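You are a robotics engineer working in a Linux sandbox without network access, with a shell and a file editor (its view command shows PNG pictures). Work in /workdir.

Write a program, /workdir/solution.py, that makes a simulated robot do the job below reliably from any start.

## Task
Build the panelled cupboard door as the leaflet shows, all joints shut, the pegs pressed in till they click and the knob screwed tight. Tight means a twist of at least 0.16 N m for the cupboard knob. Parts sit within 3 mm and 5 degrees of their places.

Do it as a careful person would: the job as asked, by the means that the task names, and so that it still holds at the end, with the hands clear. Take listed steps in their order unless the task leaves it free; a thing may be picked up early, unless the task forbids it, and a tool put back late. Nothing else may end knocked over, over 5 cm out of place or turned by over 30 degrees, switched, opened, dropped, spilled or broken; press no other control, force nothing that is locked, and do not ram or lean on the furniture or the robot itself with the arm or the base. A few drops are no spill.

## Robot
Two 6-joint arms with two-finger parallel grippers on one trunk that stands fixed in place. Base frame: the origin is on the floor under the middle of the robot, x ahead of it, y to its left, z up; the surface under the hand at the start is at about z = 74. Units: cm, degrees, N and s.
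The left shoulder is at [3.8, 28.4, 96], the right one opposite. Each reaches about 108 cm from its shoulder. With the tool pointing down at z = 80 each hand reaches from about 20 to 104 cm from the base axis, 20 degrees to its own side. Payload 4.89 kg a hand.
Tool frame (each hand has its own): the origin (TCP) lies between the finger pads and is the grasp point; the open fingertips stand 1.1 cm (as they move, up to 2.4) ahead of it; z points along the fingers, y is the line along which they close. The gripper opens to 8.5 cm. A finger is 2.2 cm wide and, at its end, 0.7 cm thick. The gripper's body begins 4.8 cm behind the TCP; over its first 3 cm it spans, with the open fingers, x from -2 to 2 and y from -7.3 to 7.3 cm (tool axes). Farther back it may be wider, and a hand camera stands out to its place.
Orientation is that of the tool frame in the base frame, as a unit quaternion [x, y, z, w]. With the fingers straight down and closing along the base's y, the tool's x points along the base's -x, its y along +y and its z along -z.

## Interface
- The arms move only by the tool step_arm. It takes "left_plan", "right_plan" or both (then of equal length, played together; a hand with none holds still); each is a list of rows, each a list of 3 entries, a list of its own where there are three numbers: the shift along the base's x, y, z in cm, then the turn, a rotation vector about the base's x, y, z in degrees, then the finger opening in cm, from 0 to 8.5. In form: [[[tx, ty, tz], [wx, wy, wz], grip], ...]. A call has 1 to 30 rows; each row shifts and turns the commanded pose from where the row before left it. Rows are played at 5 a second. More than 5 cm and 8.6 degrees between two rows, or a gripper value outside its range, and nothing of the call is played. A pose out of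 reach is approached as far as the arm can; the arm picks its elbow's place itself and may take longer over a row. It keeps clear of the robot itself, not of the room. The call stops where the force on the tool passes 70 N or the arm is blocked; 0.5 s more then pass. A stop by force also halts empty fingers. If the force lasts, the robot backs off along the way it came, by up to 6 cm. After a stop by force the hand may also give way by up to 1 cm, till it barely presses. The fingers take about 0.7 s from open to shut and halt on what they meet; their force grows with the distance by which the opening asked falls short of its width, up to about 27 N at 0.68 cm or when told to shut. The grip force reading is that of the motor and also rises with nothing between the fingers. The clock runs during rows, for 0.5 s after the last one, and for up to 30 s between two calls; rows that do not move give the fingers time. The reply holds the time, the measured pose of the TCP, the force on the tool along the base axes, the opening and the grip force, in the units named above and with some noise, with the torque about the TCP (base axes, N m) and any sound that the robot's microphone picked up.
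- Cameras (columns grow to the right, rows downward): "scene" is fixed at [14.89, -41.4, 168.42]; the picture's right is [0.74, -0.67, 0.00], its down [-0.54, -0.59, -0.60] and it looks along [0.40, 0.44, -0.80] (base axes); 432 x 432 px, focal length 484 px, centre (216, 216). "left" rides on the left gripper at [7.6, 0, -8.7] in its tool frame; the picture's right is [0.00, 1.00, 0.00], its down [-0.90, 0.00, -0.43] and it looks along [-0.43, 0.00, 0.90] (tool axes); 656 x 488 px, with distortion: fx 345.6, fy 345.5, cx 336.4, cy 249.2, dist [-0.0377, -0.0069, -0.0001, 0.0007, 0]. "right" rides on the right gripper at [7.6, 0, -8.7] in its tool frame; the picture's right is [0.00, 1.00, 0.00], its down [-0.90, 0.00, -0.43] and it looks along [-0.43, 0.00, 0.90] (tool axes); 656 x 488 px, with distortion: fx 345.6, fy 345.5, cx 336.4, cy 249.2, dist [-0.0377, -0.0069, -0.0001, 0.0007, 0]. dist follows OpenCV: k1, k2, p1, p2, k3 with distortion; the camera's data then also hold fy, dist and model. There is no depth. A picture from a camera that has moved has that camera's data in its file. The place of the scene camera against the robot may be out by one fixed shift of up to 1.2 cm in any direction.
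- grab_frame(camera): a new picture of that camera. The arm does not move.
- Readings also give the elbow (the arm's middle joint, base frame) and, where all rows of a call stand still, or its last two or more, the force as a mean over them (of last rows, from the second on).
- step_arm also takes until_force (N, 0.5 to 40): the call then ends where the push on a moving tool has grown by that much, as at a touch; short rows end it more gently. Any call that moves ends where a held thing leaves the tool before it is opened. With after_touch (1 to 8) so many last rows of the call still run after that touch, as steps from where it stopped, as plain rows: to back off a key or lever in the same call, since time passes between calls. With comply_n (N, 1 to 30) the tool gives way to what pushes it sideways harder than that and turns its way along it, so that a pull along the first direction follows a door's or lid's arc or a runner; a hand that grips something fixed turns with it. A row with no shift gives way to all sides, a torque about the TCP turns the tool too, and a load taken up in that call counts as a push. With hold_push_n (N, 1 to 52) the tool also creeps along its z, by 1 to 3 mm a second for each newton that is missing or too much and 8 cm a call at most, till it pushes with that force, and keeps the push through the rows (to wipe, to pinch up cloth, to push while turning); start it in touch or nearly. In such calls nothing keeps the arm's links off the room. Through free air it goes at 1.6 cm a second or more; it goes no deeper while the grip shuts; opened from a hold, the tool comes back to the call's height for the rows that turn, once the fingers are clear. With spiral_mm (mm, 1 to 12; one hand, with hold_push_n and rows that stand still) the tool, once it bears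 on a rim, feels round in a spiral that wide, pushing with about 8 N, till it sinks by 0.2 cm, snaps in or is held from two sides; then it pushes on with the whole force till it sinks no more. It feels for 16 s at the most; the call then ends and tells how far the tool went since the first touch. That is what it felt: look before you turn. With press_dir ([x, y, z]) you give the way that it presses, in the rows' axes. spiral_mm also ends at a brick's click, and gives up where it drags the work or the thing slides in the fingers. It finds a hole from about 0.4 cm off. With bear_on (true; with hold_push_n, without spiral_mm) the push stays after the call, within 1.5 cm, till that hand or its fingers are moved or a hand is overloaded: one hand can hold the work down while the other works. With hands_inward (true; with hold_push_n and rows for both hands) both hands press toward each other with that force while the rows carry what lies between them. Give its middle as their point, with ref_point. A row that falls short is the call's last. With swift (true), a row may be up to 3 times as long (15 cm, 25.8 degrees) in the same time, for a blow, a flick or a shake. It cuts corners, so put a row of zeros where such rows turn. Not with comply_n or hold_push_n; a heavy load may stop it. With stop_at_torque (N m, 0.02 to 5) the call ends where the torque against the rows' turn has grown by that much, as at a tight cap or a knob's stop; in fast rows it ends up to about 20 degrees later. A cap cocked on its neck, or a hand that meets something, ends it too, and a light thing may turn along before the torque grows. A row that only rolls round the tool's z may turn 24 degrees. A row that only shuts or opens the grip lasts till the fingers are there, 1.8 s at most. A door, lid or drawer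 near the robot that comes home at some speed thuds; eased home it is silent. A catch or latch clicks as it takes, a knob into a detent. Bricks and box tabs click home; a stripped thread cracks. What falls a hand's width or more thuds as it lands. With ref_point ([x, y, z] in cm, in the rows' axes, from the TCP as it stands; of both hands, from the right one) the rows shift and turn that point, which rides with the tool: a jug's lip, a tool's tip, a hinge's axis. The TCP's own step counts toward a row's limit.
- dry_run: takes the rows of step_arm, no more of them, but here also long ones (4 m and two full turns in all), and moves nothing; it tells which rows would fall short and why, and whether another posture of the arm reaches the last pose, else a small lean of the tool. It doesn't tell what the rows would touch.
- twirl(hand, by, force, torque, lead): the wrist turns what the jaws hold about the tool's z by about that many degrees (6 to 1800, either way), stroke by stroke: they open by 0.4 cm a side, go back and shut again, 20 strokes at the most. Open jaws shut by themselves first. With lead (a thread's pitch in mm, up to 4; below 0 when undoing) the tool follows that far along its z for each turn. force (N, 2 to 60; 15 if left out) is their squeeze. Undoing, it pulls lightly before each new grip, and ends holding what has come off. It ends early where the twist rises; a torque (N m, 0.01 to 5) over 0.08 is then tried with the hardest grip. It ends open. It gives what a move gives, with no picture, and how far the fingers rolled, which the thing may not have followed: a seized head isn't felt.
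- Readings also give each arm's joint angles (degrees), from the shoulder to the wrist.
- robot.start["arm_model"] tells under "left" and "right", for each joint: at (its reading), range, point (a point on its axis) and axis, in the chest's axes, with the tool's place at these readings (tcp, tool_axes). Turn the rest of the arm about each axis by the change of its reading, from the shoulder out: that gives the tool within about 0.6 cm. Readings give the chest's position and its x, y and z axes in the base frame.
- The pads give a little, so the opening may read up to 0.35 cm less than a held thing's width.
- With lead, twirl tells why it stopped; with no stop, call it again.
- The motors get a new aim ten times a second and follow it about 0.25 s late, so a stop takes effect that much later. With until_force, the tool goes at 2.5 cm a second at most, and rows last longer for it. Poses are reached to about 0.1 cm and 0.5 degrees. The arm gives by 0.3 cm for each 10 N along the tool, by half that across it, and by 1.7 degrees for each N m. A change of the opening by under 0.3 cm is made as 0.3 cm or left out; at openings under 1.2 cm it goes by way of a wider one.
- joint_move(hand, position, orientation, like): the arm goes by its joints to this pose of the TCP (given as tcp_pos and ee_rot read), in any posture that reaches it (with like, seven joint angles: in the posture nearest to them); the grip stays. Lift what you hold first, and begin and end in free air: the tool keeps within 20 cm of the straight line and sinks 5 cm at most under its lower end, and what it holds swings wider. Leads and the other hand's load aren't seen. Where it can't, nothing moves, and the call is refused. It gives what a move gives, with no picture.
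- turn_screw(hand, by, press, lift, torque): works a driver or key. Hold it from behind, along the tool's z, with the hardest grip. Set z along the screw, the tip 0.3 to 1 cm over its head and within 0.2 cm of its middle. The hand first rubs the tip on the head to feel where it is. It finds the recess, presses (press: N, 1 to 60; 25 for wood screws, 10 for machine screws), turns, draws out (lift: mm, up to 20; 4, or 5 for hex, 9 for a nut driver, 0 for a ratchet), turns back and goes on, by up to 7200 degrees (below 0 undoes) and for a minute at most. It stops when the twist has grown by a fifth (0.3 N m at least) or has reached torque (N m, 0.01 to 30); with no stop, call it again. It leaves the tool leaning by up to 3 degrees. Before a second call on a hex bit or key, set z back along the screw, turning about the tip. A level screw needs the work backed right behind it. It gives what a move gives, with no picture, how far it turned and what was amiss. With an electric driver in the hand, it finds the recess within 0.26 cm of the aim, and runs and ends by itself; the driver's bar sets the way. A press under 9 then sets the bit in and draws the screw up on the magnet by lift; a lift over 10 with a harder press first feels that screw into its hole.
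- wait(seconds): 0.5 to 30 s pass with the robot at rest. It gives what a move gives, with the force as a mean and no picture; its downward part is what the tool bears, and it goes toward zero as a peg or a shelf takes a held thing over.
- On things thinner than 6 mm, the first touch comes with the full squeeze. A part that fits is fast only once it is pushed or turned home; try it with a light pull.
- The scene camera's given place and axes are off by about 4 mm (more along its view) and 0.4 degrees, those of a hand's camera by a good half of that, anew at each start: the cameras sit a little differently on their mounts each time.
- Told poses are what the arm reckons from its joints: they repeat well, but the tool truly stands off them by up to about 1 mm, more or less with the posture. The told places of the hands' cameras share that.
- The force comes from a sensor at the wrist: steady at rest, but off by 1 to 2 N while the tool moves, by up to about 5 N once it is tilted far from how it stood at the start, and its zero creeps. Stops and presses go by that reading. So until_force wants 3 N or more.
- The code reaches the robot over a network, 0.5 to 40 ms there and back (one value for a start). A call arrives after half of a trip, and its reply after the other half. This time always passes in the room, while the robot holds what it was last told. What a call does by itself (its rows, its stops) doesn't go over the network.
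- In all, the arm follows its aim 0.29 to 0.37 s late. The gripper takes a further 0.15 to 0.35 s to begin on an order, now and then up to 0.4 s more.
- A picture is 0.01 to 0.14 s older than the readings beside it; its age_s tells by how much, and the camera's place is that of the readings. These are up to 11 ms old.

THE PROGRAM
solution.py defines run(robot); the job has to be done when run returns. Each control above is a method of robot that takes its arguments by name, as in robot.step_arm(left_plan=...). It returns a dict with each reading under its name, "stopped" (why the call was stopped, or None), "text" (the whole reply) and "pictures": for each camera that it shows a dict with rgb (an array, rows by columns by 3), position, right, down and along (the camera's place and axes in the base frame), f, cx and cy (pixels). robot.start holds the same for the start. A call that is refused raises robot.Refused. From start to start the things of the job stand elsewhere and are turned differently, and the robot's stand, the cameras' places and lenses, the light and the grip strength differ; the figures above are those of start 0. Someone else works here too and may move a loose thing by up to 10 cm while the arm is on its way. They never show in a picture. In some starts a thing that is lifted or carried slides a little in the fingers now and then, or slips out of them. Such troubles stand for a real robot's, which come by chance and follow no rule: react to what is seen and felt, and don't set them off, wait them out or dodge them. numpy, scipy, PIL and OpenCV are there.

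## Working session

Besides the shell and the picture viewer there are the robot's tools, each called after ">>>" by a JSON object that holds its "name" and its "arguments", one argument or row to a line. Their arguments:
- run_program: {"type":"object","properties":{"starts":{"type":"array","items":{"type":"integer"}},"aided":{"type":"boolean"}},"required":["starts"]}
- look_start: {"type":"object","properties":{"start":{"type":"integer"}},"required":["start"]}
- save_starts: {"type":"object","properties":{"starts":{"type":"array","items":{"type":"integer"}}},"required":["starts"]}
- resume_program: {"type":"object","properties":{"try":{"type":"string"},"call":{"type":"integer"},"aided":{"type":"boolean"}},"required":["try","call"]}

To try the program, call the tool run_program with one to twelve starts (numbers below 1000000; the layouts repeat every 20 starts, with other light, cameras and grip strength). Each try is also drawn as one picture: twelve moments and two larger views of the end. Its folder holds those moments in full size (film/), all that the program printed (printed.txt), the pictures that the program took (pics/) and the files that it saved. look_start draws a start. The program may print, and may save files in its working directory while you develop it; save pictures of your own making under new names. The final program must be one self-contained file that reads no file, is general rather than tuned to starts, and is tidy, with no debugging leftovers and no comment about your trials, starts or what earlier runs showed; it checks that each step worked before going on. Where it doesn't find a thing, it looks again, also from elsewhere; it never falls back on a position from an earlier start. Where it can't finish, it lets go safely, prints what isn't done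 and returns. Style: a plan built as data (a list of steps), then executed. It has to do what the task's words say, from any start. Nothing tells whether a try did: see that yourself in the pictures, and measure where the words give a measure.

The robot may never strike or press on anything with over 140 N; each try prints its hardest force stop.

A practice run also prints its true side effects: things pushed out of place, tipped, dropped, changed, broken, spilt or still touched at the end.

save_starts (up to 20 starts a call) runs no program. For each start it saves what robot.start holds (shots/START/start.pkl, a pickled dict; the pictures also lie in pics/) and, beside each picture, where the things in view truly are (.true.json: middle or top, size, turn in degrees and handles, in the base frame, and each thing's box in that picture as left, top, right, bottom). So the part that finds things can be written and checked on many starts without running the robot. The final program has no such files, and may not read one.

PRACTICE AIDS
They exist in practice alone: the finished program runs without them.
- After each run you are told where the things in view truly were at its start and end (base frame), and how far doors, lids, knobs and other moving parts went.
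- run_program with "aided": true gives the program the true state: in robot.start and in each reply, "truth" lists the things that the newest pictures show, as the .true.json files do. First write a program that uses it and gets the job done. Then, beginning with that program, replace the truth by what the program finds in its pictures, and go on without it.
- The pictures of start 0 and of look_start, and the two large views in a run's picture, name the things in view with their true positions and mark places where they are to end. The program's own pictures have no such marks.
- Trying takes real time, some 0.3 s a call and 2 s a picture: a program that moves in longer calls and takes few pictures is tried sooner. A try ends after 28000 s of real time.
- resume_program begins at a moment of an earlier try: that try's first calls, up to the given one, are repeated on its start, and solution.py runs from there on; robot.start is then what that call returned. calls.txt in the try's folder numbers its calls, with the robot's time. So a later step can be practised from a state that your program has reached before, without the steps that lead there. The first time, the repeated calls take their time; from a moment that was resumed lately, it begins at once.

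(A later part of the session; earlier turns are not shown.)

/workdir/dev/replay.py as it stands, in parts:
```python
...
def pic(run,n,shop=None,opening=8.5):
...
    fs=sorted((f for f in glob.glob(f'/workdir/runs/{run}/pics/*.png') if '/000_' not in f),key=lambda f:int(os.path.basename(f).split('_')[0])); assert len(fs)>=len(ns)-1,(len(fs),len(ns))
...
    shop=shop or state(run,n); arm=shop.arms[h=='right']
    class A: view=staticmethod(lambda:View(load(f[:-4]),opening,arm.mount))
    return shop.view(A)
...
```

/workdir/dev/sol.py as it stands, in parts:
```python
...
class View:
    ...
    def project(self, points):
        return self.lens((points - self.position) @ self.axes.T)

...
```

```bash
cd /workdir; cat src/70_steps.py src/80_run.py; cat dev/logger.py; cat devbuild.sh build.sh dev/brief.sh dev/lg.sh dev/replay.py
```

```text
# ---------------------------------------------------------------- the steps

def look_around(shop):
    for arm in shop.arms:
        shop.travel(arm, arm.rest)
    shop.survey()


def true_camera(shop, index):
    """Measures how a hand's camera sits, by looking at resting parts with the wrist turned all round."""
    arm = shop.arms[index]
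    parts = [thing for thing in shop.loose() if thing.kind is not KNOB]
    for part in sorted(parts, key=lambda part: np.linalg.norm(part.pose[:2] - (60, 30 * arm.side))):
        x, y, _ = part.pose
        heading = -Posture(arm.side, np.array([x, y, 90, 0, 0])).roll
        tools = [np.array([x, y + aside, TABLE + height, heading + roll, 0]) for height, aside, rolls in
                 ((18, 3, (45, 135)), (9.5, 0, (135, 45, -45, -135)), (18, -3, (-135, -45))) for roll in rolls]
        if all(shop.room(arm, tool, 8.5, shop.solids()) > 2 for tool in tools):
            break
    else:
        raise Trouble(f'the {arm.name} hand has no room to turn above any part')
    views = []
    for tool in tools:
        shop.travel(arm, tool, 8.5)
        views.append(shop.view(arm))
    mount = calibrate(views, [(thing.kind, thing.pose) for thing in parts if np.linalg.norm(thing.pose[:2] - (x, y)) < 22])
    if mount is None:
        raise Trouble(f'the views of the {arm.name} camera do not agree')
    arm.mount = mount


def lay_out(shop):
    shop.survey()
    shop.choose_site()


def lag(shop, part, slot):
    """A part's pose against its slot, in the door's axes; the yaw as far as the part's symmetry tells."""
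    off = relative(shop.door, part.pose) - slot.place
    return np.append(off[:2], wrap(off[2], part.kind.symmetry))


def in_lane(shop, part, slot):
    behind, aside, yaw = lag(shop, part, slot)
    return -slot.lane - 3 < behind < .5 and abs(aside) < (5 if part is shop.hinge else 1) and abs(yaw) < 10


def join(shop, slot):
    """Brings a part to the start of its lane, slides it home and looks whether it sits."""
    start = compose(shop.door, np.add(slot.place, (-slot.lane, 0, 0)))
    part = min((thing for thing in shop.loose() if thing.name == slot.part),
               key=lambda thing: np.linalg.norm((thing.pose - start)[:2]))
    for thing in shop.in_the_way(slot, part):
        shop.park(thing)
    for _ in range(3):
        if part.kind is RAIL and not part.groove_seen:
            shop.find_groove(part)
        if in_lane(shop, part, slot):
            break
        shop.carry(part, *shop.way_to(part, start))
    else:
        raise Trouble(f'the {part.name} does not lie in its lane')
    slide(shop, part, slot)
    part.slot = slot
    if part.kind is not STILE:
        part.base, part.place = shop.hinge, relative(SLOTS[0].place, np.array(slot.place))
    if part not in shop.inspect() + [shop.hinge]:
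        if part.slot:
            shop.unseat(part)
        raise Trouble(f'the {part.name} is not seen sitting in its place')


def slide(shop, part, slot):
    """Holds a part on the table and pushes it along its lane till it stops; feels sideways if it stops short."""
    part.place = part.pose - (0, 0, wrap(part.pose[2] - shop.door[2] - slot.place[2]) - lag(shop, part, slot)[2])
    choice = shop.choose_grip(part, part.pose, [(0, compose(shop.door, slot.place))], symmetry=360)
    if choice is None:
        raise Trouble(f'no grip slides the {part.name} home')
    grip, arm = choice[0], choice[0].arm
    if arm is not shop.active and shop.hinge.slot:
        shop.travel(arm, arm.rest)
        shop.inspect()
    shop.grasp(part, grip, part.pose)
    start = lag(shop, part, slot)[0]

    def tool(behind, aside=0):
        return grip.tool(compose(shop.door, np.add(slot.place, (behind, aside, 0))))

    arm.touch(tool(start), 12, .3)
    short = -start
    for aside in (0, .12, -.12, .25, -.25, .4, -.4):
        arm.touch(tool(max(start, -short - .5), aside), 12, .3)
        if not arm.touch(tool(max(start, -1), aside), 15, .4):
            arm.touch(tool(1.2, aside), 20 if part is shop.knob_stile else 12, .15)
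        short = (tool(0) - arm.tool)[:3] @ turn(shop.door[2])[:, 0]
        if short < .3:
            shop.let_go()
            part.place = compose(shop.door, slot.place)
            return
    arm.touch(tool(-slot.lane), 20, .4)
    part.place = compose(shop.door, np.add(slot.place, (-slot.lane, 0, 0)))
    raise Trouble(f'the {part.name} stops {short:.1f} cm short of its place')


def search_pattern(step, along, across):
    """Points of a honeycomb within an ellipse, from the middle outward."""
    points = [((i + j % 2 / 2) * step, j * step * .87) for i in range(-9, 10) for j in range(-9, 10)]
    return sorted((p for p in points if np.hypot(p[0] / along, p[1] / across) <= 1), key=lambda p: np.hypot(p[0] / along, p[1] / across))


def set_peg(shop, stile_name, along):
    """Takes a peg and lets it into a hole of a stile."""
    stile = next(thing for thing in shop.built() if thing.name == stile_name)
    spot = np.array([along, .7, 0])
    hole = compose(stile.pose, spot)
    spare = sorted((peg for peg in shop.pegs if peg.place is not None and peg.base not in shop.built()),
                   key=lambda peg: np.linalg.norm((peg.pose - hole)[:2]))
    for peg in spare:
        if choice := shop.choose_grip(peg, peg.pose, [(0, hole)]):
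            break
    else:
        raise Trouble('no peg can be brought to the hole')
    grip, start, goal = choice
    arm, turned = grip.arm, spot + relative(hole, goal)
    shop.lift(peg, grip, start)
    shop.travel(arm, raised(grip.tool(goal), HOVER))
    shop.locate(arm, stile)
    arm.clicks = 0
    for offset in search_pattern(.3, .95, .55):
        tool = grip.tool(compose(compose(stile.pose, turned), (*offset, 0)))
        arm.move(raised(tool, 3), .08)
        arm.touch(raised(tool, -.7), 6, .3)
        if arm.tool[2] - tool[2] < .6:
            break
        arm.move(raised(arm.tool, tool[2] + 3 - arm.tool[2]))
    else:
        raise Trouble('the peg does not go into the hole')
    peg.base, peg.place = stile, spot
    shop.let_go()


def press_peg(shop, stile_name, along):
    """Presses a peg that stands in its hole with the shut fingers till it clicks."""
    peg = next(peg for peg in shop.pegs if peg.base and peg.base.name == stile_name and peg.place[0] == along)
    choice = shop.choose_grip(peg, peg.pose, [(0, peg.pose)], boxes=((0, 0, 0, 0),), floors=(4.75,))
    if choice is None:
        raise Trouble('no hand can press the peg')
    grip, pose, _ = choice
    arm, tool = grip.arm, grip.tool(pose)
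    shop.travel(arm, raised(tool, 3), 0)
    arm.clicks = 0
    arm.move(raised(tool, 1.5), .1)
    arm.touch(raised(tool, -3.5), 30, .2)
    if not arm.clicks:
        arm.play([STILL] * 25, hold_push_n=52, press_dir=[0, 0, -1])
    arm.move(raised(tool, 3))
    if not arm.clicks:
        raise Trouble('the peg does not click')


def seat_knob(shop):
    """Feels the knob onto the stud and gives it its first half turn."""
    knob, stile = shop.knob, shop.knob_stile
    grip, start, goal = shop.way_to(knob, compose(stile.pose, (*STUD[:2], 0)), level=THICK, lean=0)
    arm = grip.arm
    shop.lift(knob, grip, start)
    yaw = goal[2] - Posture(arm.side, grip.tool(goal)).roll

    def tool(spot, offset, height):
        return raised(grip.tool(compose((*compose(stile.pose, (*spot, 0))[:2], yaw), (*offset, 0))), height)

    def feel(spot, offset, level):
        """The height at which the knob's foot comes to rest, by the tool."""
        arm.move(tool(spot, offset, level + .7), .04)
        arm.touch(tool(spot, offset, level - 1.2), 4, .1)
        height = arm.tool[2] - tool(spot, offset, 0)[2]
        arm.move(raised(arm.tool, level + .7 - height))
        return height

    shop.travel(arm, tool(STUD[:2], (0, 0), HOVER + 1))
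    shop.locate(arm, stile)
    top = feel(STUD[:2] + (-2.2, 0), (0, 0), THICK + .3) + STUD[2] - THICK
    arm.move(raised(arm.tool, 1.5))
    for offset in search_pattern(.11, .75, .4):
        arm.move(tool(STUD[:2], offset, top + .4), .04)
        arm.touch(tool(STUD[:2], offset, top - 1.5), 4, .1)
        sunk = tool(STUD[:2], offset, top)[2] - arm.tool[2]
        if .25 < sunk < .8:
            break
        arm.move(raised(arm.tool, sunk + .4))
    else:
        raise Trouble('the knob does not go onto the stud')
    arm.play([((0, 0, 0), (0, 0, -8))] * 18, hold_push_n=5)
    knob.base, knob.place = stile, np.array([*STUD[:2], 0])
    shop.held = knob, grip, None


def screw_knob(shop):
    """Turns the knob till the twist rises."""
    arm = shop.active
    centre = arm.tool[:2]
    for _ in range(12):
        stopped = arm.call('twirl', hand=arm.name, by=360, force=20, torque=.25, lead=1)
        if stopped and 'torque asked' in stopped:
            shop.let_go()
            return
        if stopped:
            raise Trouble(stopped)
        arm.move(np.array([*centre, *arm.tool[2:4], 0]), .1)
    raise Trouble('the knob does not come tight')


def check_door(shop):
    if shop.knob_stile not in shop.inspect():
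        raise Trouble('the knob stile is not seen sitting in its place')


# ---------------------------------------------------------------- the plan

@dataclass(frozen=True)
class Step:
    name: str
    action: callable
    arguments: tuple = ()


PEG_HOLES = [(stile, where, along * way) for stile, way in (('hinge stile', 1), ('knob stile', -1))
             for where, along in (('left', 12.5), ('middle', 0), ('right', -12.5))]

PLAN = [Step('first look', look_around),
        *(Step(f'{name} camera', true_camera, (index,)) for index, name in enumerate(SIDE)),
        Step('site of the door', lay_out),
        *(Step(slot.name, join, (slot,)) for slot in SLOTS),
        *(Step(f'{where} peg of the {stile} {state}', action, (stile, along)) for stile, where, along in PEG_HOLES
          for state, action in (('set', set_peg), ('pressed', press_peg))),
        Step('knob set', seat_knob),
        Step('knob tight', screw_knob),
        Step('last look', check_door)]

ATTEMPTS = 5


def run(robot):
    shop = Workshop(robot)
    setbacks = {step.name: 0 for step in PLAN}
    troubled = False
    while (left := [step for step in PLAN if step.name not in shop.done]) and setbacks[left[0].name] < ATTEMPTS:
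        step = left[0]
        try:
            if troubled:
                shop.secure()
                shop.survey()
                troubled = False
            else:
                step.action(shop, *step.arguments)
                shop.done.add(step.name)
        except Trouble as trouble:
            print(f'{step.name}: {trouble}')
            setbacks[step.name] += 1
            troubled = True
    try:
        shop.secure()
        shop.travel(shop.active, shop.active.rest)
    except Trouble as trouble:
        print(f'standing clear: {trouble}')
    print('Not done: ' + ', '.join(step.name for step in left) if left else 'The door is built.')


# ================================================================ DEV ONLY
import time as _time, sys as _sys, traceback as _tb, builtins as _b, pickle as _pk
_log = open('log.txt', 'w'); _S = {}
def L(*a): _log.write(f"{_S.get('t', 0):6.1f} " + ' '.join(str(x) for x in a) + '\n'); _log.flush()
def print(*a): L('PRINT', *a); _b.print(*[str(x)[:130] for x in a])
def R2(x, n=2): return None if x is None else np.round(np.array(x, float), n).tolist()
_NM = {'dark rail': 'dark middle rail', 'panel': 'raised panel', 'peg block': 'joint peg block', 'knob': 'cupboard knob', 'peg': 'joint peg'}
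def _err(name, pose):
    T = [t for t in _S.get('truth') or [] if t['name'] == _NM.get(name, name)]
    if not T or pose is None: return ''
    t = min(T, key=lambda t: np.hypot(*(pose[:2] - t['centre'][:2])))
    add = 180 if 'stile' in name else 90 if name in ('end rail', 'dark rail', 'panel') else 0
    return f"err {R2(pose[:2] - t['centre'][:2])} {wrap(pose[2] - t['yaw'] - add, 360 if 'stile' in name or name == 'end rail' else 180) * (name != 'knob'):.1f} tilt {t['tilt']}"
class _Proxy:
    def __init__(s, r): s.r = r; s.start = r.start; s.Refused = r.Refused; s.n = 0
    def __getattr__(s, k):
        def f(**a):
            o = getattr(s.r, k)(**a); s.n += 1; _S['t'] = o.get('clock', _S.get('t', 0)); _S['n'] = s.n
            if k == 'grab_frame':
                _S['truth'] = o.get('truth'); L(f"  #{s.n} pic {a['camera']}"); return o
            h = a.get('hand') or ('left' if 'left_plan' in a else 'right')
            fn = _sys._getframe(2)
            while fn.f_code.co_name in ('play', 'call', 'move', 'touch', 'jaws', 'travel'): fn = fn.f_back
            ex = {x: v for x, v in a.items() if x not in ('hand', 'left_plan', 'right_plan')}
            q = Rotation.from_quat(o[h + '_ee_rot']).as_matrix(); yaw = np.degrees(np.arctan2(-q[0, 1], q[1, 1]))
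            L(f"  #{s.n} {fn.f_code.co_name} {h[0]} p{o[h + '_tcp_pos']} y{yaw:.1f} l{np.degrees(np.arctan2(q[:, 2] @ turn(yaw)[:, 0], -q[2, 2])):.1f} F{o[h + '_contact_force']} g{o[h + '_opening']}",
              ex or '', (o['stopped'] or '')[:160].replace('the force on the tool changed by as much as was asked; the commanded pose now lies on the row', 'FORCE@').split('@')[0], o.get('heard') or '')
            return o
        return f
def _wrapf(owner, name, after):
    g = getattr(owner, name)
    def f(*a, **k):
        r = g(*a, **k); after(r, *a, **k); return r
    setattr(owner, name, f)
_fit = fit
def fit(*a, **k):
    r = _fit(*a, **k); _S['share'] = r[1]; return r
_fk = find_knob
def find_knob(*a, **k):
    r = _fk(*a, **k); _S['share'] = r[0]; return r
_gd = groove_depth
def groove_depth(v, p, side, o):
    r = _gd(v, p, side, o); L('groove', side, R2(r)); return r
_cal = calibrate
def calibrate(*a):
    r = _cal(*a); L('mount', R2(r)); return r
_wrapf(Workshop, 'measure', lambda r, s, t, v: L('measure', t.name, R2(t.pose), '->', R2(r), f"q{_S['share']:.2f}", _err(t.name, r)))
_wrapf(Workshop, 'find_parts', lambda r, s, v, lost, *a: [L('found', t.name, R2(t.pose), _err(t.name, t.pose)) for t in lost])
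_wrapf(Workshop, 'find_groove', lambda r, s, t: L('grooved', R2(t.pose), t.groove_seen, _err(t.name, t.pose)))
_wrapf(Workshop, 'unseat', lambda r, s, t: L('UNSEAT', t.name))
_wrapf(Workshop, 'grasp', lambda r, s, t, g, p: L('grasped', t.name, g.arm.name, g.shift, g.flip, g.lean, g.floor, g.slack))
def _mk(st):
    def act(shop, *a):
        L('STEP', st.name); _S['shop'] = shop
        r = [arm.robot for arm in shop.arms]; rp = [arm.reply for arm in shop.arms]
        for arm in shop.arms: arm.robot = arm.reply = None
        _pk.dump(_dump(shop), open(f"state_{_S.get('n', 0)}.pkl", 'wb'))
        for arm, x, y in zip(shop.arms, r, rp): arm.robot, arm.reply = x, y
        st.action(shop, *a)
    return Step(st.name, act, st.arguments)
def _dump(shop):
    al = shop.things + shop.pegs
    return dict(things=[(t.place, None if t.base is None else al.index(t.base), None if t.slot is None else t.slot.name, t.groove_seen) for t in al],
                table=shop.table, leaflet=None if shop.leaflet is None else shop.leaflet.points, site=shop.site, done=set(shop.done), surveys=shop.surveys,
                block_yaw=shop.block_yaw, mounts=[a.mount for a in shop.arms], openings=[a.opening for a in shop.arms], active=shop.arms.index(shop.active))
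def _load(shop, d):
    al = shop.things + shop.pegs
    for t, (p, b, sl, g) in zip(al, d['things']):
        t.place, t.base, t.slot, t.groove_seen = p, None if b is None else al[b], next((s for s in SLOTS if s.name == sl), None), g
    shop.table, shop.site, shop.done, shop.surveys, shop.block_yaw = d['table'], d['site'], d['done'], d['surveys'], d['block_yaw']
    shop.leaflet = ConvexHull(d['leaflet']); shop.active = shop.arms[d['active']]
    for a, m, o in zip(shop.arms, d['mounts'], d['openings']): a.mount, a.opening = m, o
PLAN = [_mk(s) for s in PLAN]
_run = run
RESUME = None
def run(robot):
    if RESUME:
        init = Workshop.__init__
        def again(s, r): init(s, r); _load(s, _pk.loads(bytes.fromhex(RESUME)))
        Workshop.__init__ = again
    try: _run(_Proxy(robot))
    except Exception: L(_tb.format_exc()); _b.print(_tb.format_exc()[-400:])
#!/bin/bash
# devbuild.sh [state.pkl] : solution.py with the logger; with a state, resumes from it
cd /workdir; ./build.sh; cat dev/sol.py dev/logger.py > solution.py
if [ -n "$1" ]; then python3 - "$1" <<'P'
import sys,pickle,numpy as np
s=open('solution.py').read(); s=s.replace("RESUME = None","RESUME = '%s'"%open(sys.argv[1],'rb').read().hex()); open('solution.py','w').write(s)
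P
fi
#!/bin/bash
cd /workdir; cat src/[0-9]*.py > ${1:-dev/sol.py}
#!/bin/bash
# brief.sh run start : steps, troubles, measures outside surveys
awk '/STEP/{st=$0} /survey/{insv=1;next} /#/{insv=(insv && $3=="pic"); next} {if(!insv || /PRINT|STEP|UNSEAT|found|None/) print}' /workdir/runs/$1_start$2/log.txt | cut -c1-${3:-150}
#!/bin/bash
# lg.sh run start : log without the plain travel lines
grep -v -E '^ *[0-9.]+ +#[0-9]+ (pic|survey|true_camera|look_around)' /workdir/runs/$1_start$2/log.txt | cut -c1-${3:-190}
import sys,os,json,pickle,glob,re; sys.path.insert(0,'/workdir/dev')
from cam import load
from sol import *
import sol
np.set_printoptions(suppress=True,linewidth=200,precision=2)
src=open('/workdir/dev/logger.py').read(); exec(src[src.index('def _load'):src.index('PLAN = [_mk')])
class FR: start={}
def state(run,n):
    d=f'/workdir/runs/{run}/'; k=max(int(re.findall(r'state_(\d+)',f)[0]) for f in glob.glob(d+'state_*') if int(re.findall(r'state_(\d+)',f)[0])<=n)
    shop=Workshop(FR); _load(shop,pickle.load(open(d+f'state_{k}.pkl','rb'))); return shop
def pic(run,n,shop=None,opening=8.5):
    ns=[int(x) for x in re.findall(r'#(\d+) pic',open(f'/workdir/runs/{run}/log.txt').read())]
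    fs=sorted((f for f in glob.glob(f'/workdir/runs/{run}/pics/*.png') if '/000_' not in f),key=lambda f:int(os.path.basename(f).split('_')[0])); assert len(fs)>=len(ns)-1,(len(fs),len(ns))
    f=fs[ns.index(n)]; h=f[:-4].split('_')[-1]
    shop=shop or state(run,n); arm=shop.arms[h=='right']
    class A: view=staticmethod(lambda:View(load(f[:-4]),opening,arm.mount))
    return shop.view(A)
def draw(v,kind,pose,others=(),scale=2):
    im=cv2.resize(v.rgb[:,:,::-1].astype(np.uint8),None,fx=scale,fy=scale,interpolation=cv2.INTER_CUBIC)
    m=cv2.resize(v.open_pixels,None,fx=scale,fy=scale); im[m==0]=im[m==0]//2+np.uint8([60,0,0])
    for e in edges_in([v],kind,pose,others,0):
        e.lock(); ok=(abs(e.misfit(pose))<1.5)&(e.weight>.2)
        for p,o in zip(v.project(e.points),ok): cv2.circle(im,tuple(int(x) for x in (p+.5)*scale),1,(0,255,0) if o else (0,0,255),-1)
    return im
```

```bash
cd /workdir; dev/brief.sh 018 2 130 | head -150
```

```text
   0.0 STEP first look
  25.9 found hinge stile [67.95, 0.17, 89.4] err [-0.05, 0.27] 0.4 tilt 0
  25.9 found knob stile [57.08, -42.79, 2.6] err [0.08, 0.41] 0.6 tilt 0
  25.9 found panel [49.15, -23.67, 8.73] err [-0.05, 0.33] -0.3 tilt 0
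  25.9 found panel [79.83, 38.62, 21.95] err [-0.17, -0.18] -0.1 tilt 0
  25.9 found peg block [69.25, -25.93, 66.73] err [0.05, 0.37] -0.3 tilt 0
  25.9 found dark rail [46.0, 22.42, 122.67] err [0.0, -0.18] -0.3 tilt 0
  25.9 found end rail [48.81, 43.33, 165.77] err [0.11, -0.27] 179.8 tilt 0
  25.9 found end rail [53.47, 3.06, 53.84] err [-0.03, 0.26] 179.8 tilt 0
  25.9 STEP left camera
  56.8 mount [-0.08, 0.05, -0.46, -0.04, 0.22, 0.23]
  56.8 STEP right camera
  85.5 mount [-0.25, 0.01, -0.24, -0.06, -0.04, -0.02]
  85.5 STEP site of the door
 107.2 STEP hinge stile
 113.5 measure hinge stile [67.92, -0.09, 89.46] -> [67.95, -0.2, 89.01] q0.92 err [-0.05, -0.1] 0.0 tilt 0
 122.3 grasped hinge stile left 0 180 0 2 1.6
 134.0 measure hinge stile [69.47, -0.04, 90.12] -> [69.38, -0.03, 89.73] q0.72 err [-0.12, -0.03] -0.3 tilt 0
 134.0 STEP left rail
 136.6 measure dark rail [45.87, 22.58, 123.09] -> [45.87, 22.49, 122.93] q0.90 err [-0.13, -0.11] -0.1 tilt 0
 144.2 grasped dark rail left 0 0 0 0.5 1.6
 155.7 measure dark rail [48.83, 24.5, 0.0] -> [48.78, 24.52, -0.58] q0.91 err [-0.12, -0.08] -0.6 tilt 0
 158.1 measure end rail [53.45, 2.86, 53.87] -> None q0.00 
 158.1 PRINT left rail: the end rail is not seen where it lay
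 179.5 measure end rail [53.45, 2.86, 53.87] -> None q0.13 
 179.5 found end rail [56.98, -2.35, 56.49] err [-0.12, 0.05] 179.5 tilt 0
 179.5 STEP left rail
 186.5 measure end rail [56.98, -2.35, 56.49] -> [57.14, -2.38, 56.63] q0.93 err [0.04, 0.02] 179.6 tilt 0
 186.5 groove 1 -0.01
 192.3 measure end rail [57.14, -2.38, 56.63] -> [56.99, -2.35, 56.7] q0.87 err [-0.11, 0.05] 179.7 tilt 0
 192.3 groove -1 0.38
 192.3 grooved [56.99, -2.35, 236.7] True err [-0.11, 0.05] -0.3 tilt 0
 195.7 measure end rail [56.99, -2.35, 236.7] -> [57.06, -2.36, -123.34] q0.84 err [-0.04, 0.04] -0.3 tilt 0
 201.8 grasped end rail right 0 180 0 0.5 1.6
 213.4 measure end rail [57.15, 12.53, -179.85] -> [57.14, 12.55, -179.83] q0.84 err [0.04, -0.05] 0.2 tilt 0
 221.8 measure hinge stile [69.38, 0.07, 90.15] -> [69.38, -0.14, 89.75] q0.71 err [-0.12, -0.14] -0.3 tilt 0
 223.7 measure end rail [57.14, 12.55, -179.83] -> [57.01, 12.51, -180.42] q0.85 err [-0.09, -0.09] -0.4 tilt 0
 229.6 grasped end rail left 0 180 0 0.5 1.6
 241.1 measure hinge stile [69.38, -0.14, 89.75] -> [69.4, -0.13, 89.76] q0.72 err [-0.1, -0.03] -0.2 tilt 0
 241.1 measure end rail [61.23, 12.39, 179.75] -> [61.27, 12.36, 179.67] q0.81 err [-0.03, -0.04] -0.3 tilt 0
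 241.1 STEP right rail
 249.1 measure knob [46.08, -9.65, 0.0] -> [46.03, -9.55, 0.0] q0.43 err [-0.17, 0.05] -0.0 tilt 0
 256.0 grasped knob right 0 0 0 1.5 1.6
 267.3 measure knob [60.83, -23.5, 0.0] -> None q0.27 
 267.3 PRINT right rail: the knob is not seen where it lay
 289.0 STEP right rail
 293.6 measure end rail [48.8, 43.47, 165.67] -> [48.67, 43.5, 165.63] q0.91 err [-0.03, -0.1] 179.6 tilt 0
 293.6 groove 1 0.01
 299.6 measure end rail [48.67, 43.5, 165.63] -> [48.65, 43.48, 165.5] q0.88 err [-0.05, -0.12] 179.5 tilt 0
 299.6 groove -1 0.51
 299.6 grooved [48.65, 43.48, 345.5] True err [-0.05, -0.12] -0.5 tilt 0
 303.2 measure end rail [48.65, 43.48, 345.5] -> [48.66, 43.49, -14.46] q0.87 err [-0.04, -0.11] -0.5 tilt 0
 309.6 grasped end rail left 0 0 0 0.5 1.6
 323.3 measure end rail [57.17, -12.57, 0.1] -> [57.06, -12.57, 0.2] q0.87 err [-0.14, -0.07] -0.8 tilt 0
 331.7 measure hinge stile [69.35, -0.05, 90.1] -> [69.54, -0.05, 90.09] q0.79 err [0.04, 0.05] 0.1 tilt 0
 331.7 measure end rail [61.12, 12.43, -179.9] -> [61.26, 12.48, -179.75] q0.83 err [-0.04, 0.08] 0.3 tilt 0
 333.7 measure end rail [57.06, -12.57, 0.2] -> [57.19, -12.53, 0.68] q0.84 err [-0.01, -0.03] -0.3 tilt 0
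 339.9 grasped end rail right 0 0 0 0.5 1.6
 351.2 measure hinge stile [69.54, -0.05, 90.09] -> [69.53, -0.06, 90.11] q0.70 err [0.03, 0.04] 0.1 tilt 0
 351.2 measure end rail [61.36, -12.56, 0.09] -> [61.35, -12.56, 0.16] q0.81 err [0.05, -0.06] 0.2 tilt 0
 351.2 measure end rail [61.32, 12.44, -179.91] -> [61.26, 12.48, -179.77] q0.79 err [-0.04, 0.08] 0.2 tilt 0
 351.2 STEP middle rail
 357.9 measure dark rail [48.8, 24.59, -0.53] -> [48.8, 24.52, -0.52] q0.87 err [-0.1, -0.08] -0.5 tilt 0
 364.4 grasped dark rail left 0 0 0 0.5 1.6
 376.2 measure dark rail [57.33, -0.08, 0.11] -> [57.27, -0.04, 0.11] q0.85 err [-0.13, -0.04] 0.1 tilt 0
 378.0 measure dark rail [57.27, -0.04, 0.11] -> [57.27, -0.05, 0.12] q0.87 err [-0.13, -0.05] 0.1 tilt 0
 385.6 grasped dark rail left 0 0 0 0.5 1.6
 396.2 measure hinge stile [69.53, -0.06, 90.11] -> [69.38, -0.01, 89.73] q0.65 err [-0.12, -0.11] -0.3 tilt 0
 396.2 measure dark rail [61.33, -0.07, 0.11] -> [61.2, -0.0, -0.02] q0.74 err [-0.1, -0.1] -0.0 tilt 0
 396.2 measure end rail [61.36, -12.57, 0.11] -> [61.1, -12.59, -0.07] q0.72 err [-0.2, -0.09] -0.1 tilt 0
 396.2 measure end rail [61.31, 12.43, -179.89] -> [61.23, 12.42, -179.86] q0.79 err [-0.07, -0.08] 0.1 tilt 0
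 396.2 STEP left panel
 402.9 measure panel [49.2, -23.97, 8.76] -> [49.19, -23.98, 8.75] q0.89 err [-0.01, 0.02] -0.2 tilt 0
 408.8 grasped panel right 0 0 0 1.95 1.6
 421.0 measure panel [45.21, 6.35, -0.27] -> [45.28, 6.41, -0.32] q0.88 err [-0.02, 0.01] -0.3 tilt 0
 428.9 measure hinge stile [69.38, -0.01, 89.73] -> [69.42, 0.04, 89.72] q0.70 err [-0.08, -0.06] -0.3 tilt 0
 428.9 measure dark rail [61.18, 0.03, -0.27] -> [61.2, 0.03, -0.0] q0.72 err [-0.1, -0.07] -0.0 tilt 0
 428.9 measure end rail [61.13, -12.47, -0.27] -> [61.11, -12.58, -0.04] q0.79 err [-0.19, -0.08] -0.0 tilt 0
 428.9 measure end rail [61.24, 12.53, 179.73] -> [61.24, 12.47, 180.14] q0.81 err [-0.06, -0.03] 0.1 tilt 0
 431.3 measure panel [45.28, 6.41, -0.32] -> [45.16, 6.36, -0.76] q0.86 err [-0.14, -0.04] -0.8 tilt 0
 438.7 grasped panel left 0 0 0 1.95 0.8
 456.7 measure hinge stile [69.42, 0.04, 89.72] -> [69.38, -0.11, 89.56] q0.64 err [-0.12, -0.21] -0.4 tilt 0
 456.7 measure panel [61.25, 6.33, -0.28] -> [61.35, 6.32, -0.29] q0.91 err [-0.05, -0.08] -0.3 tilt 0
 456.7 measure dark rail [61.22, 0.08, -0.28] -> [61.21, -0.08, -0.42] q0.72 err [-0.09, -0.08] -0.4 tilt 0
 456.7 measure end rail [61.16, -12.42, -0.28] -> [61.11, -12.57, 0.07] q0.74 err [-0.19, -0.07] 0.1 tilt 0
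 456.7 measure end rail [61.28, 12.58, 179.72] -> [61.23, 12.69, 178.55] q0.89 err [-0.07, -0.01] -0.4 tilt 0
 456.7 STEP right panel
 460.2 measure panel [79.86, 38.67, 21.9] -> [79.86, 38.77, 21.9] q0.95 err [-0.14, -0.03] -0.1 tilt 0
 467.6 grasped panel left 0 0 0 1.95 1.6
 485.8 measure panel [45.13, -6.18, -0.44] -> [45.07, -6.26, -0.62] q0.86 err [-0.13, -0.06] -0.6 tilt 0
 487.4 measure panel [45.07, -6.26, -0.62] -> [45.07, -6.26, -0.62] q0.87 err [-0.13, -0.06] -0.6 tilt 0
 493.3 grasped panel left 0 0 0 1.95 0.8
 511.6 measure hinge stile [69.38, -0.11, 89.56] -> [69.37, -0.12, 89.61] q0.59 err [-0.13, -0.22] -0.4 tilt 0
 511.6 measure panel [61.22, 6.2, -0.44] -> [61.33, 6.31, -0.43] q0.91 err [-0.07, -0.09] -0.4 tilt 0
 511.6 measure panel [61.13, -6.3, -0.44] -> [61.24, -6.31, -0.65] q0.91 err [-0.16, -0.11] -0.7 tilt 0
 511.6 measure dark rail [61.18, -0.05, -0.44] -> [61.18, 0.06, -0.85] q0.60 err [-0.12, -0.14] -0.9 tilt 0
 511.6 measure end rail [61.08, -12.55, -0.44] -> [61.09, -12.63, 0.28] q0.73 err [-0.21, -0.13] -0.7 tilt 0
 511.6 measure end rail [61.27, 12.45, 179.56] -> [61.21, 12.68, 178.57] q0.89 err [-0.09, -0.02] -0.4 tilt 0
 511.6 STEP knob stile
 517.7 measure knob stile [57.09, -43.17, 2.49] -> [57.1, -43.18, 2.54] q0.92 err [0.1, 0.02] 0.5 tilt 0
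 524.0 grasped knob stile right 0 0 0 0.5 1.6
 537.1 measure knob stile [47.47, 0.02, -90.39] -> [47.48, 0.09, -89.76] q0.92 err [-0.02, -0.11] 0.2 tilt 0
 544.1 measure knob stile [47.48, 0.09, -89.76] -> [47.5, 0.23, -89.87] q0.90 err [0.0, 0.03] 0.1 tilt 0
 551.0 grasped knob stile right 3.6 180 0 2 0.8
 582.8 PRINT knob stile: the knob stile stops 2.0 cm short of its place
 607.1 STEP knob stile
 612.4 measure knob stile [47.45, 0.07, -90.11] -> [47.47, -0.02, -90.53] q0.93 err [-0.13, -0.12] -0.5 tilt 0
 619.1 grasped knob stile left -3.6 0 0 2 0.8
 633.1 measure hinge stile [69.46, 0.09, 90.16] -> [69.37, -0.11, 89.66] q0.55 err [-0.13, -0.21] -0.3 tilt 0
 633.1 measure knob stile [53.07, 0.05, -89.84] -> [53.0, 0.09, -90.3] q0.90 err [-0.1, -0.01] -0.3 tilt 0
 633.1 measure panel [61.25, 6.32, 0.16] -> [61.35, 6.31, -0.47] q0.83 err [-0.05, -0.09] -0.5 tilt 0
 633.1 measure panel [61.28, -6.18, 0.16] -> [61.18, -6.16, -1.36] q0.83 err [-0.12, -0.06] -0.4 tilt 0
 633.1 measure dark rail [61.26, 0.07, 0.16] -> None q0.10 
 633.1 measure end rail [61.3, -12.43, 0.16] -> None q0.05 
 633.1 measure end rail [61.23, 12.57, -179.84] -> None q0.05 
 633.1 STEP left peg of the hinge stile set
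 640.5 measure peg block [69.24, -26.24, 66.91] -> [69.24, -26.32, 66.8] q0.81 err [0.04, -0.02] -0.2 tilt 0
 645.9 grasped peg right 0 0 0 3.5 1.6
 650.7 measure hinge stile [69.37, -0.11, 89.66] -> [69.57, 0.08, 90.09] q0.87 err [0.07, -0.02] 0.1 tilt 0
 657.9 STEP left peg of the hinge stile pressed
 673.2 STEP middle peg of the hinge stile set
 680.6 measure peg block [69.24, -26.32, 66.8] -> [69.22, -26.36, 66.89] q0.66 err [0.02, -0.06] -0.1 tilt 0
 686.5 grasped peg right 0 0 0 3.5 1.6
 690.6 measure hinge stile [69.57, 0.08, 90.09] -> [69.53, 0.05, 90.23] q0.83 err [0.03, -0.05] 0.2 tilt 0
 699.0 STEP middle peg of the hinge stile pressed
 706.4 STEP right peg of the hinge stile set
 708.9 measure peg block [69.22, -26.36, 66.89] -> [69.19, -26.35, 66.79] q0.88 err [-0.01, -0.05] -0.2 tilt 0
 716.0 grasped peg right 0 0 0 3.5 1.6
 719.7 measure hinge stile [69.53, 0.05, 90.23] -> [69.49, 0.03, 90.15] q0.74 err [-0.01, -0.07] 0.1 tilt 0
 726.9 STEP right peg of the hinge stile pressed
 734.3 STEP left peg of the knob stile set
 736.1 measure peg block [69.19, -26.35, 66.79] -> [69.2, -26.29, 66.87] q0.74 err [-0.0, 0.01] -0.1 tilt 0
 741.1 grasped peg right 0 0 0 3.5 1.6
 746.5 measure knob stile [53.0, 0.09, -90.3] -> [53.18, 0.11, -89.72] q0.91 err [0.08, 0.01] 0.3 tilt 0
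 754.8 STEP left peg of the knob stile pressed
 769.2 STEP middle peg of the knob stile set
 776.0 measure peg block [69.2, -26.29, 66.87] -> [69.22, -26.32, 66.82] q0.82 err [0.02, -0.02] -0.2 tilt 0
 781.7 grasped peg right 0 0 0 3.5 1.6
 786.3 measure knob stile [53.18, 0.11, -89.72] -> [53.1, 0.01, -89.69] q0.79 err [0.0, -0.09] 0.3 tilt 0
 793.6 STEP middle peg of the knob stile pressed
 800.9 STEP right peg of the knob stile set
 803.6 measure peg block [69.22, -26.32, 66.82] -> [69.17, -26.34, 66.86] q0.61 err [-0.03, -0.04] -0.1 tilt 0
 809.5 grasped peg right 0 0 0 3.5 1.6
 813.5 measure knob stile [53.1, 0.01, -89.69] -> [53.09, -0.0, -89.7] q0.71 err [-0.01, -0.0] 0.3 tilt 0
 820.7 STEP right peg of the knob stile pressed
 828.6 STEP knob set
 830.3 measure knob [61.03, -23.4, 0.0] -> None q0.21 
 830.3 PRINT knob set: the knob is not seen where it lay
 851.4 STEP knob set
 857.1 measure knob [60.98, -23.45, 0.0] -> None q0.20 
```

View /workdir/start0/pics/000_scene.png

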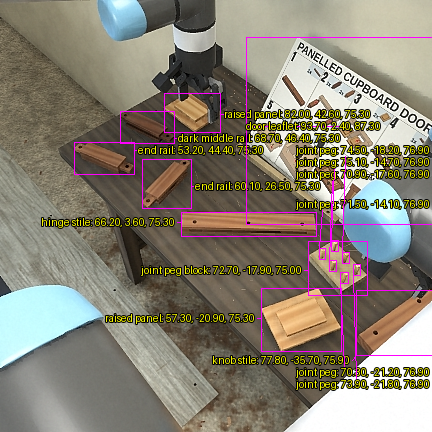

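```bash
cd /workdir; grep -n -B3 "measure knob \[" runs/018_start2/log.txt | grep -E "pic|measure" | cut -c1-140; grep -n -B3 "measure knob \[" runs/018_start1/log.txt | grep -E "pic|measure"| cut -c1-140; ls runs/018_start2 runs/018_start2/pics | head -30; cat dev/cam.py
```

```text
89- 107.2 measure dark rail [46.0, 22.42, 122.67] -> [45.87, 22.58, 123.09] q0.77 err [-0.13, -0.02] 0.1 tilt 0
90- 107.2 measure end rail [48.81, 43.33, 165.77] -> [48.7, 43.5, 165.93] q0.73 err [-0.0, -0.1] 179.9 tilt 0
91- 107.2 measure end rail [53.47, 3.06, 53.84] -> [53.45, 2.86, 53.87] q0.78 err [-0.05, 0.06] 179.9 tilt 0
92: 107.2 measure knob [46.13, -9.3, 0.0] -> [46.08, -9.6, 0.0] q0.67 err [-0.12, 0.0] -0.0 tilt 0
156- 179.5 measure dark rail [48.78, 24.52, -0.58] -> [48.78, 24.59, -0.42] q0.63 err [-0.12, -0.01] -0.4 tilt 0
157- 179.5 measure end rail [48.7, 43.5, 165.93] -> [48.81, 43.47, 165.68] q0.87 err [0.11, -0.13] 179.7 tilt 0
158- 179.5 measure end rail [53.45, 2.86, 53.87] -> None q0.13 
159: 179.5 measure knob [46.08, -9.6, 0.0] -> [46.08, -9.65, 0.0] q0.71 err [-0.12, -0.05] -0.0 tilt 0
210- 249.1   #152 pic right
211: 249.1 measure knob [46.08, -9.65, 0.0] -> [46.03, -9.55, 0.0] q0.43 err [-0.17, 0.05] -0.0 tilt 0
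223- 267.3   #163 pic right
224: 267.3 measure knob [60.83, -23.5, 0.0] -> None q0.27 
248- 289.0 measure peg block [69.18, -26.25, 67.1] -> [69.21, -26.26, 67.03] q0.73 err [0.01, 0.04] 0.0 tilt 0
249- 289.0 measure dark rail [48.78, 24.59, -0.42] -> [48.8, 24.59, -0.53] q0.69 err [-0.1, -0.01] -0.5 tilt 0
250- 289.0 measure end rail [48.81, 43.47, 165.68] -> [48.8, 43.47, 165.67] q0.89 err [0.1, -0.13] 179.7 tilt 0
251: 289.0 measure knob [60.83, -23.5, 0.0] -> [60.98, -23.4, 0.0] q0.56 err [-0.12, 0.0] 0.0 tilt 0
492- 607.1 measure hinge stile [69.37, -0.12, 89.61] -> [69.46, 0.09, 90.16] q0.74 err [-0.04, -0.01] 0.2 tilt 0
493- 607.1 measure knob stile [47.47, 0.02, -90.39] -> [47.45, 0.07, -90.11] q0.68 err [-0.15, -0.03] -0.1 tilt 0
494- 607.1 measure peg block [69.21, -26.26, 67.03] -> [69.24, -26.24, 66.91] q0.70 err [0.04, 0.06] -0.1 tilt 0
495: 607.1 measure knob [60.98, -23.4, 0.0] -> [61.03, -23.4, 0.0] q0.56 err [-0.07, 0.0] 0.0 tilt 0
655- 830.3   #480 pic right
656: 830.3 measure knob [61.03, -23.4, 0.0] -> None q0.21 
676- 851.4 measure hinge stile [69.49, 0.03, 90.15] -> [69.44, 0.09, 90.15] q0.69 err [-0.06, -0.01] 0.2 tilt 0
677- 851.4 measure knob stile [53.09, -0.0, -89.7] -> [52.97, 0.0, -89.86] q0.63 err [-0.13, 0.0] 0.1 tilt 0
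678- 851.4 measure peg block [69.17, -26.34, 66.86] -> [69.19, -26.24, 67.02] q0.72 err [-0.01, 0.06] 0.0 tilt 0
679: 851.4 measure knob [61.03, -23.4, 0.0] -> [60.98, -23.45, 0.0] q0.56 err [-0.12, -0.05] 0.0 tilt 0
683- 857.1   #501 pic right
684: 857.1 measure knob [60.98, -23.45, 0.0] -> None q0.20 
704- 878.6 measure hinge stile [69.44, 0.09, 90.15] -> [69.44, 0.06, 90.15] q0.74 err [-0.06, -0.04] 0.1 tilt 0
705- 878.6 measure knob stile [52.97, 0.0, -89.86] -> [52.98, 0.01, -89.77] q0.75 err [-0.12, 0.01] 0.2 tilt 0
706- 878.6 measure peg block [69.19, -26.24, 67.02] -> [69.21, -26.26, 66.95] q0.69 err [0.01, 0.04] -0.0 tilt 0
707: 878.6 measure knob [60.98, -23.45, 0.0] -> [60.98, -23.4, 0.0] q0.59 err [-0.12, 0.0] 0.0 tilt 0
711- 884.2   #522 pic right
712: 884.2 measure knob [60.98, -23.4, 0.0] -> None q0.26 
732- 905.6 measure hinge stile [69.44, 0.06, 90.15] -> [69.47, 0.05, 90.13] q0.63 err [-0.03, -0.05] 0.1 tilt 0
733- 905.6 measure knob stile [52.98, 0.01, -89.77] -> [52.99, 0.03, -90.05] q0.71 err [-0.11, 0.03] -0.1 tilt 0
734- 905.6 measure peg block [69.21, -26.26, 66.95] -> [69.23, -26.24, 66.9] q0.72 err [0.03, 0.06] -0.1 tilt 0
735: 905.6 measure knob [60.98, -23.4, 0.0] -> [61.03, -23.4, 0.0] q0.55 err [-0.07, 0.0] 0.0 tilt 0
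739- 911.0   #543 pic right
740: 911.0 measure knob [61.03, -23.4, 0.0] -> None q0.21 
760- 932.3 measure hinge stile [69.47, 0.05, 90.13] -> [69.46, 0.1, 90.2] q0.64 err [-0.04, -0.0] 0.2 tilt 0
761- 932.3 measure knob stile [52.99, 0.03, -90.05] -> [52.98, 0.01, -89.88] q0.71 err [-0.12, 0.01] 0.1 tilt 0
762- 932.3 measure peg block [69.23, -26.24, 66.9] -> [69.19, -26.24, 67.01] q0.72 err [-0.01, 0.06] 0.0 tilt 0
763: 932.3 measure knob [61.03, -23.4, 0.0] -> [60.98, -23.4, 0.0] q0.55 err [-0.12, 0.0] 0.0 tilt 0
767- 937.8   #564 pic right
768: 937.8 measure knob [60.98, -23.4, 0.0] -> None q0.24 
89- 108.5 measure dark rail [60.28, 52.36, -99.24] -> [60.33, 52.37, -99.37] q0.74 err [-0.07, -0.13] -0.4 tilt 0
90- 108.5 measure end rail [77.63, 56.55, 141.88] -> [77.77, 56.67, 142.11] q0.91 err [-0.03, -0.03] -179.9 tilt 0
91- 108.5 measure end rail [63.59, 32.04, 135.23] -> [63.65, 32.03, 135.12] q0.84 err [0.05, -0.07] -179.9 tilt 0
92: 108.5 measure knob [61.65, -22.15, 0.0] -> [62.05, -22.45, 0.0] q0.63 err [-0.05, 0.05] 0.0 tilt 0
169- 206.1 measure dark rail [60.33, 52.37, -99.37] -> [60.37, 52.38, -99.45] q0.71 err [-0.03, -0.12] -0.4 tilt 0
170- 206.1 measure end rail [77.77, 56.67, 142.11] -> [77.76, 56.64, 142.12] q0.91 err [-0.04, -0.06] -179.9 tilt 0
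171- 206.1 measure end rail [63.68, 32.02, -44.74] -> None q0.03 
172: 206.1 measure knob [62.05, -22.45, 0.0] -> [62.05, -22.45, 0.0] q0.62 err [-0.05, 0.05] 0.0 tilt 0
584- 733.6   #418 pic left
585: 733.6 measure knob [62.05, -22.45, 0.0] -> None q0.28 
605- 756.2 measure hinge stile [84.49, 16.42, 90.13] -> [84.49, 16.48, 89.81] q0.70 err [-0.01, -0.02] -0.2 tilt 0
606- 756.2 measure knob stile [68.05, 16.37, -89.96] -> [67.95, 16.31, -90.28] q0.69 err [-0.05, 0.01] -0.3 tilt 0
607- 756.2 measure peg block [67.4, -6.38, -67.68] -> [67.33, -6.33, -67.68] q0.73 
608: 756.2 measure knob [62.05, -22.45, 0.0] -> [62.0, -22.5, 0.0] q0.65 err [-0.1, 0.0] 0.0 tilt 0
611- 759.9   #438 pic right
612: 759.9 measure knob [62.0, -22.5, 0.0] -> [61.85, -22.5, 0.0] q0.38 err [-0.25, 0.0] 0.0 tilt 0
runs/018_start2:
calls.txt
film
film.png
log.txt
pics
printed.txt
solution.py
state_0.pkl
state_117.pkl
state_149.pkl
state_181.pkl
state_19.pkl
state_213.pkl
state_241.pkl
state_272.pkl
state_302.pkl
state_35.pkl
state_361.pkl
state_374.pkl
state_387.pkl
state_392.pkl
state_406.pkl
state_410.pkl
state_423.pkl
state_427.pkl
state_440.pkl
state_445.pkl
state_458.pkl
state_462.pkl
import numpy as np, cv2, json
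def load(name):
    c=json.load(open(name+'.json')); c['rgb']=cv2.imread(name+'.png')[:,:,::-1].copy(); return c
def project(c,P):
    d=np.asarray(P,float)-np.array(c['position'])
    z=d@np.array(c['along']); x=d@np.array(c['right'])/z; y=d@np.array(c['down'])/z
    k1,k2,p1,p2,k3=c.get('dist',[0]*5); r2=x*x+y*y; s=1+k1*r2+k2*r2*r2+k3*r2**3
    xd=x*s+2*p1*x*y+p2*(r2+2*x*x); yd=y*s+p1*(r2+2*y*y)+2*p2*x*y
    return np.stack([c['f']*xd+c['cx'],c.get('fy',c['f'])*yd+c['cy']],-1)
def rect(c,o,ex,ey,rx,ry,res=40,grid=True):
    xs=np.arange(rx[0],rx[1],1/res); ys=np.arange(ry[1],ry[0],-1/res)
    X,Y=np.meshgrid(xs,ys); P=np.array(o)+X[...,None]*np.array(ex)+Y[...,None]*np.array(ey)
    uv=project(c,P).astype(np.float32)
    im=cv2.remap(c['rgb'],uv[...,0],uv[...,1],cv2.INTER_CUBIC)[:,:,::-1].copy()
    if grid:
        for x in range(int(np.ceil(rx[0])),int(rx[1])+1):
            u=int(round((x-rx[0])*res)); cv2.putText(im,str(x),(u-4,10),0,.35,(0,255,255))
            for y in range(int(np.ceil(ry[0])),int(ry[1])+1):
                v=int(round((ry[1]-y)*res)); cv2.circle(im,(u,v),1,(255,255,0),-1)
                if x==int(np.ceil(rx[0])): cv2.putText(im,str(y),(0,v+4),0,.35,(0,255,255))
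    return im
def ax(yaw):
    a=np.radians(yaw); return np.array([np.cos(a),np.sin(a),0]),np.array([-np.sin(a),np.cos(a),0])
def stack(ims):
    W=max(x.shape[1] for x in ims); return np.vstack([np.pad(x,((0,4),(0,W-x.shape[1]),(0,0))) for x in ims])
```

```bash
cd /workdir/dev; ../build.sh; cat > t_k.py <<'E'
from replay import *
ims=[]
for run,n,p in (('018_start2',152,(46.2,-9.6)),('018_start2',163,(61.1,-23.4)),('018_start2',480,(61.1,-23.4)),('018_start1',418,(62.1,-22.5)),('018_start1',438,(62.1,-22.5))):
    v=pic(run,n); c=v.project(np.array([*p,76.]))
    im=v.rgb[:,:,::-1].astype(np.uint8).copy(); im2=im.copy(); im2[v.open_pixels==0]//=3
    x,y=int(c[0]),int(c[1]); 
    cr=np.pad(im,((100,100),(100,100),(0,0)))[y:y+200,x:x+200]
    ims.append(np.vstack([cv2.resize(im2,(400,300)),cv2.resize(cr,(400,400),interpolation=cv2.INTER_CUBIC)]))
cv2.imwrite('../view/k1.png',np.hstack(ims))
E
OMP_NUM_THREADS=1 python3 t_k.py
```

```text
(no output)
```

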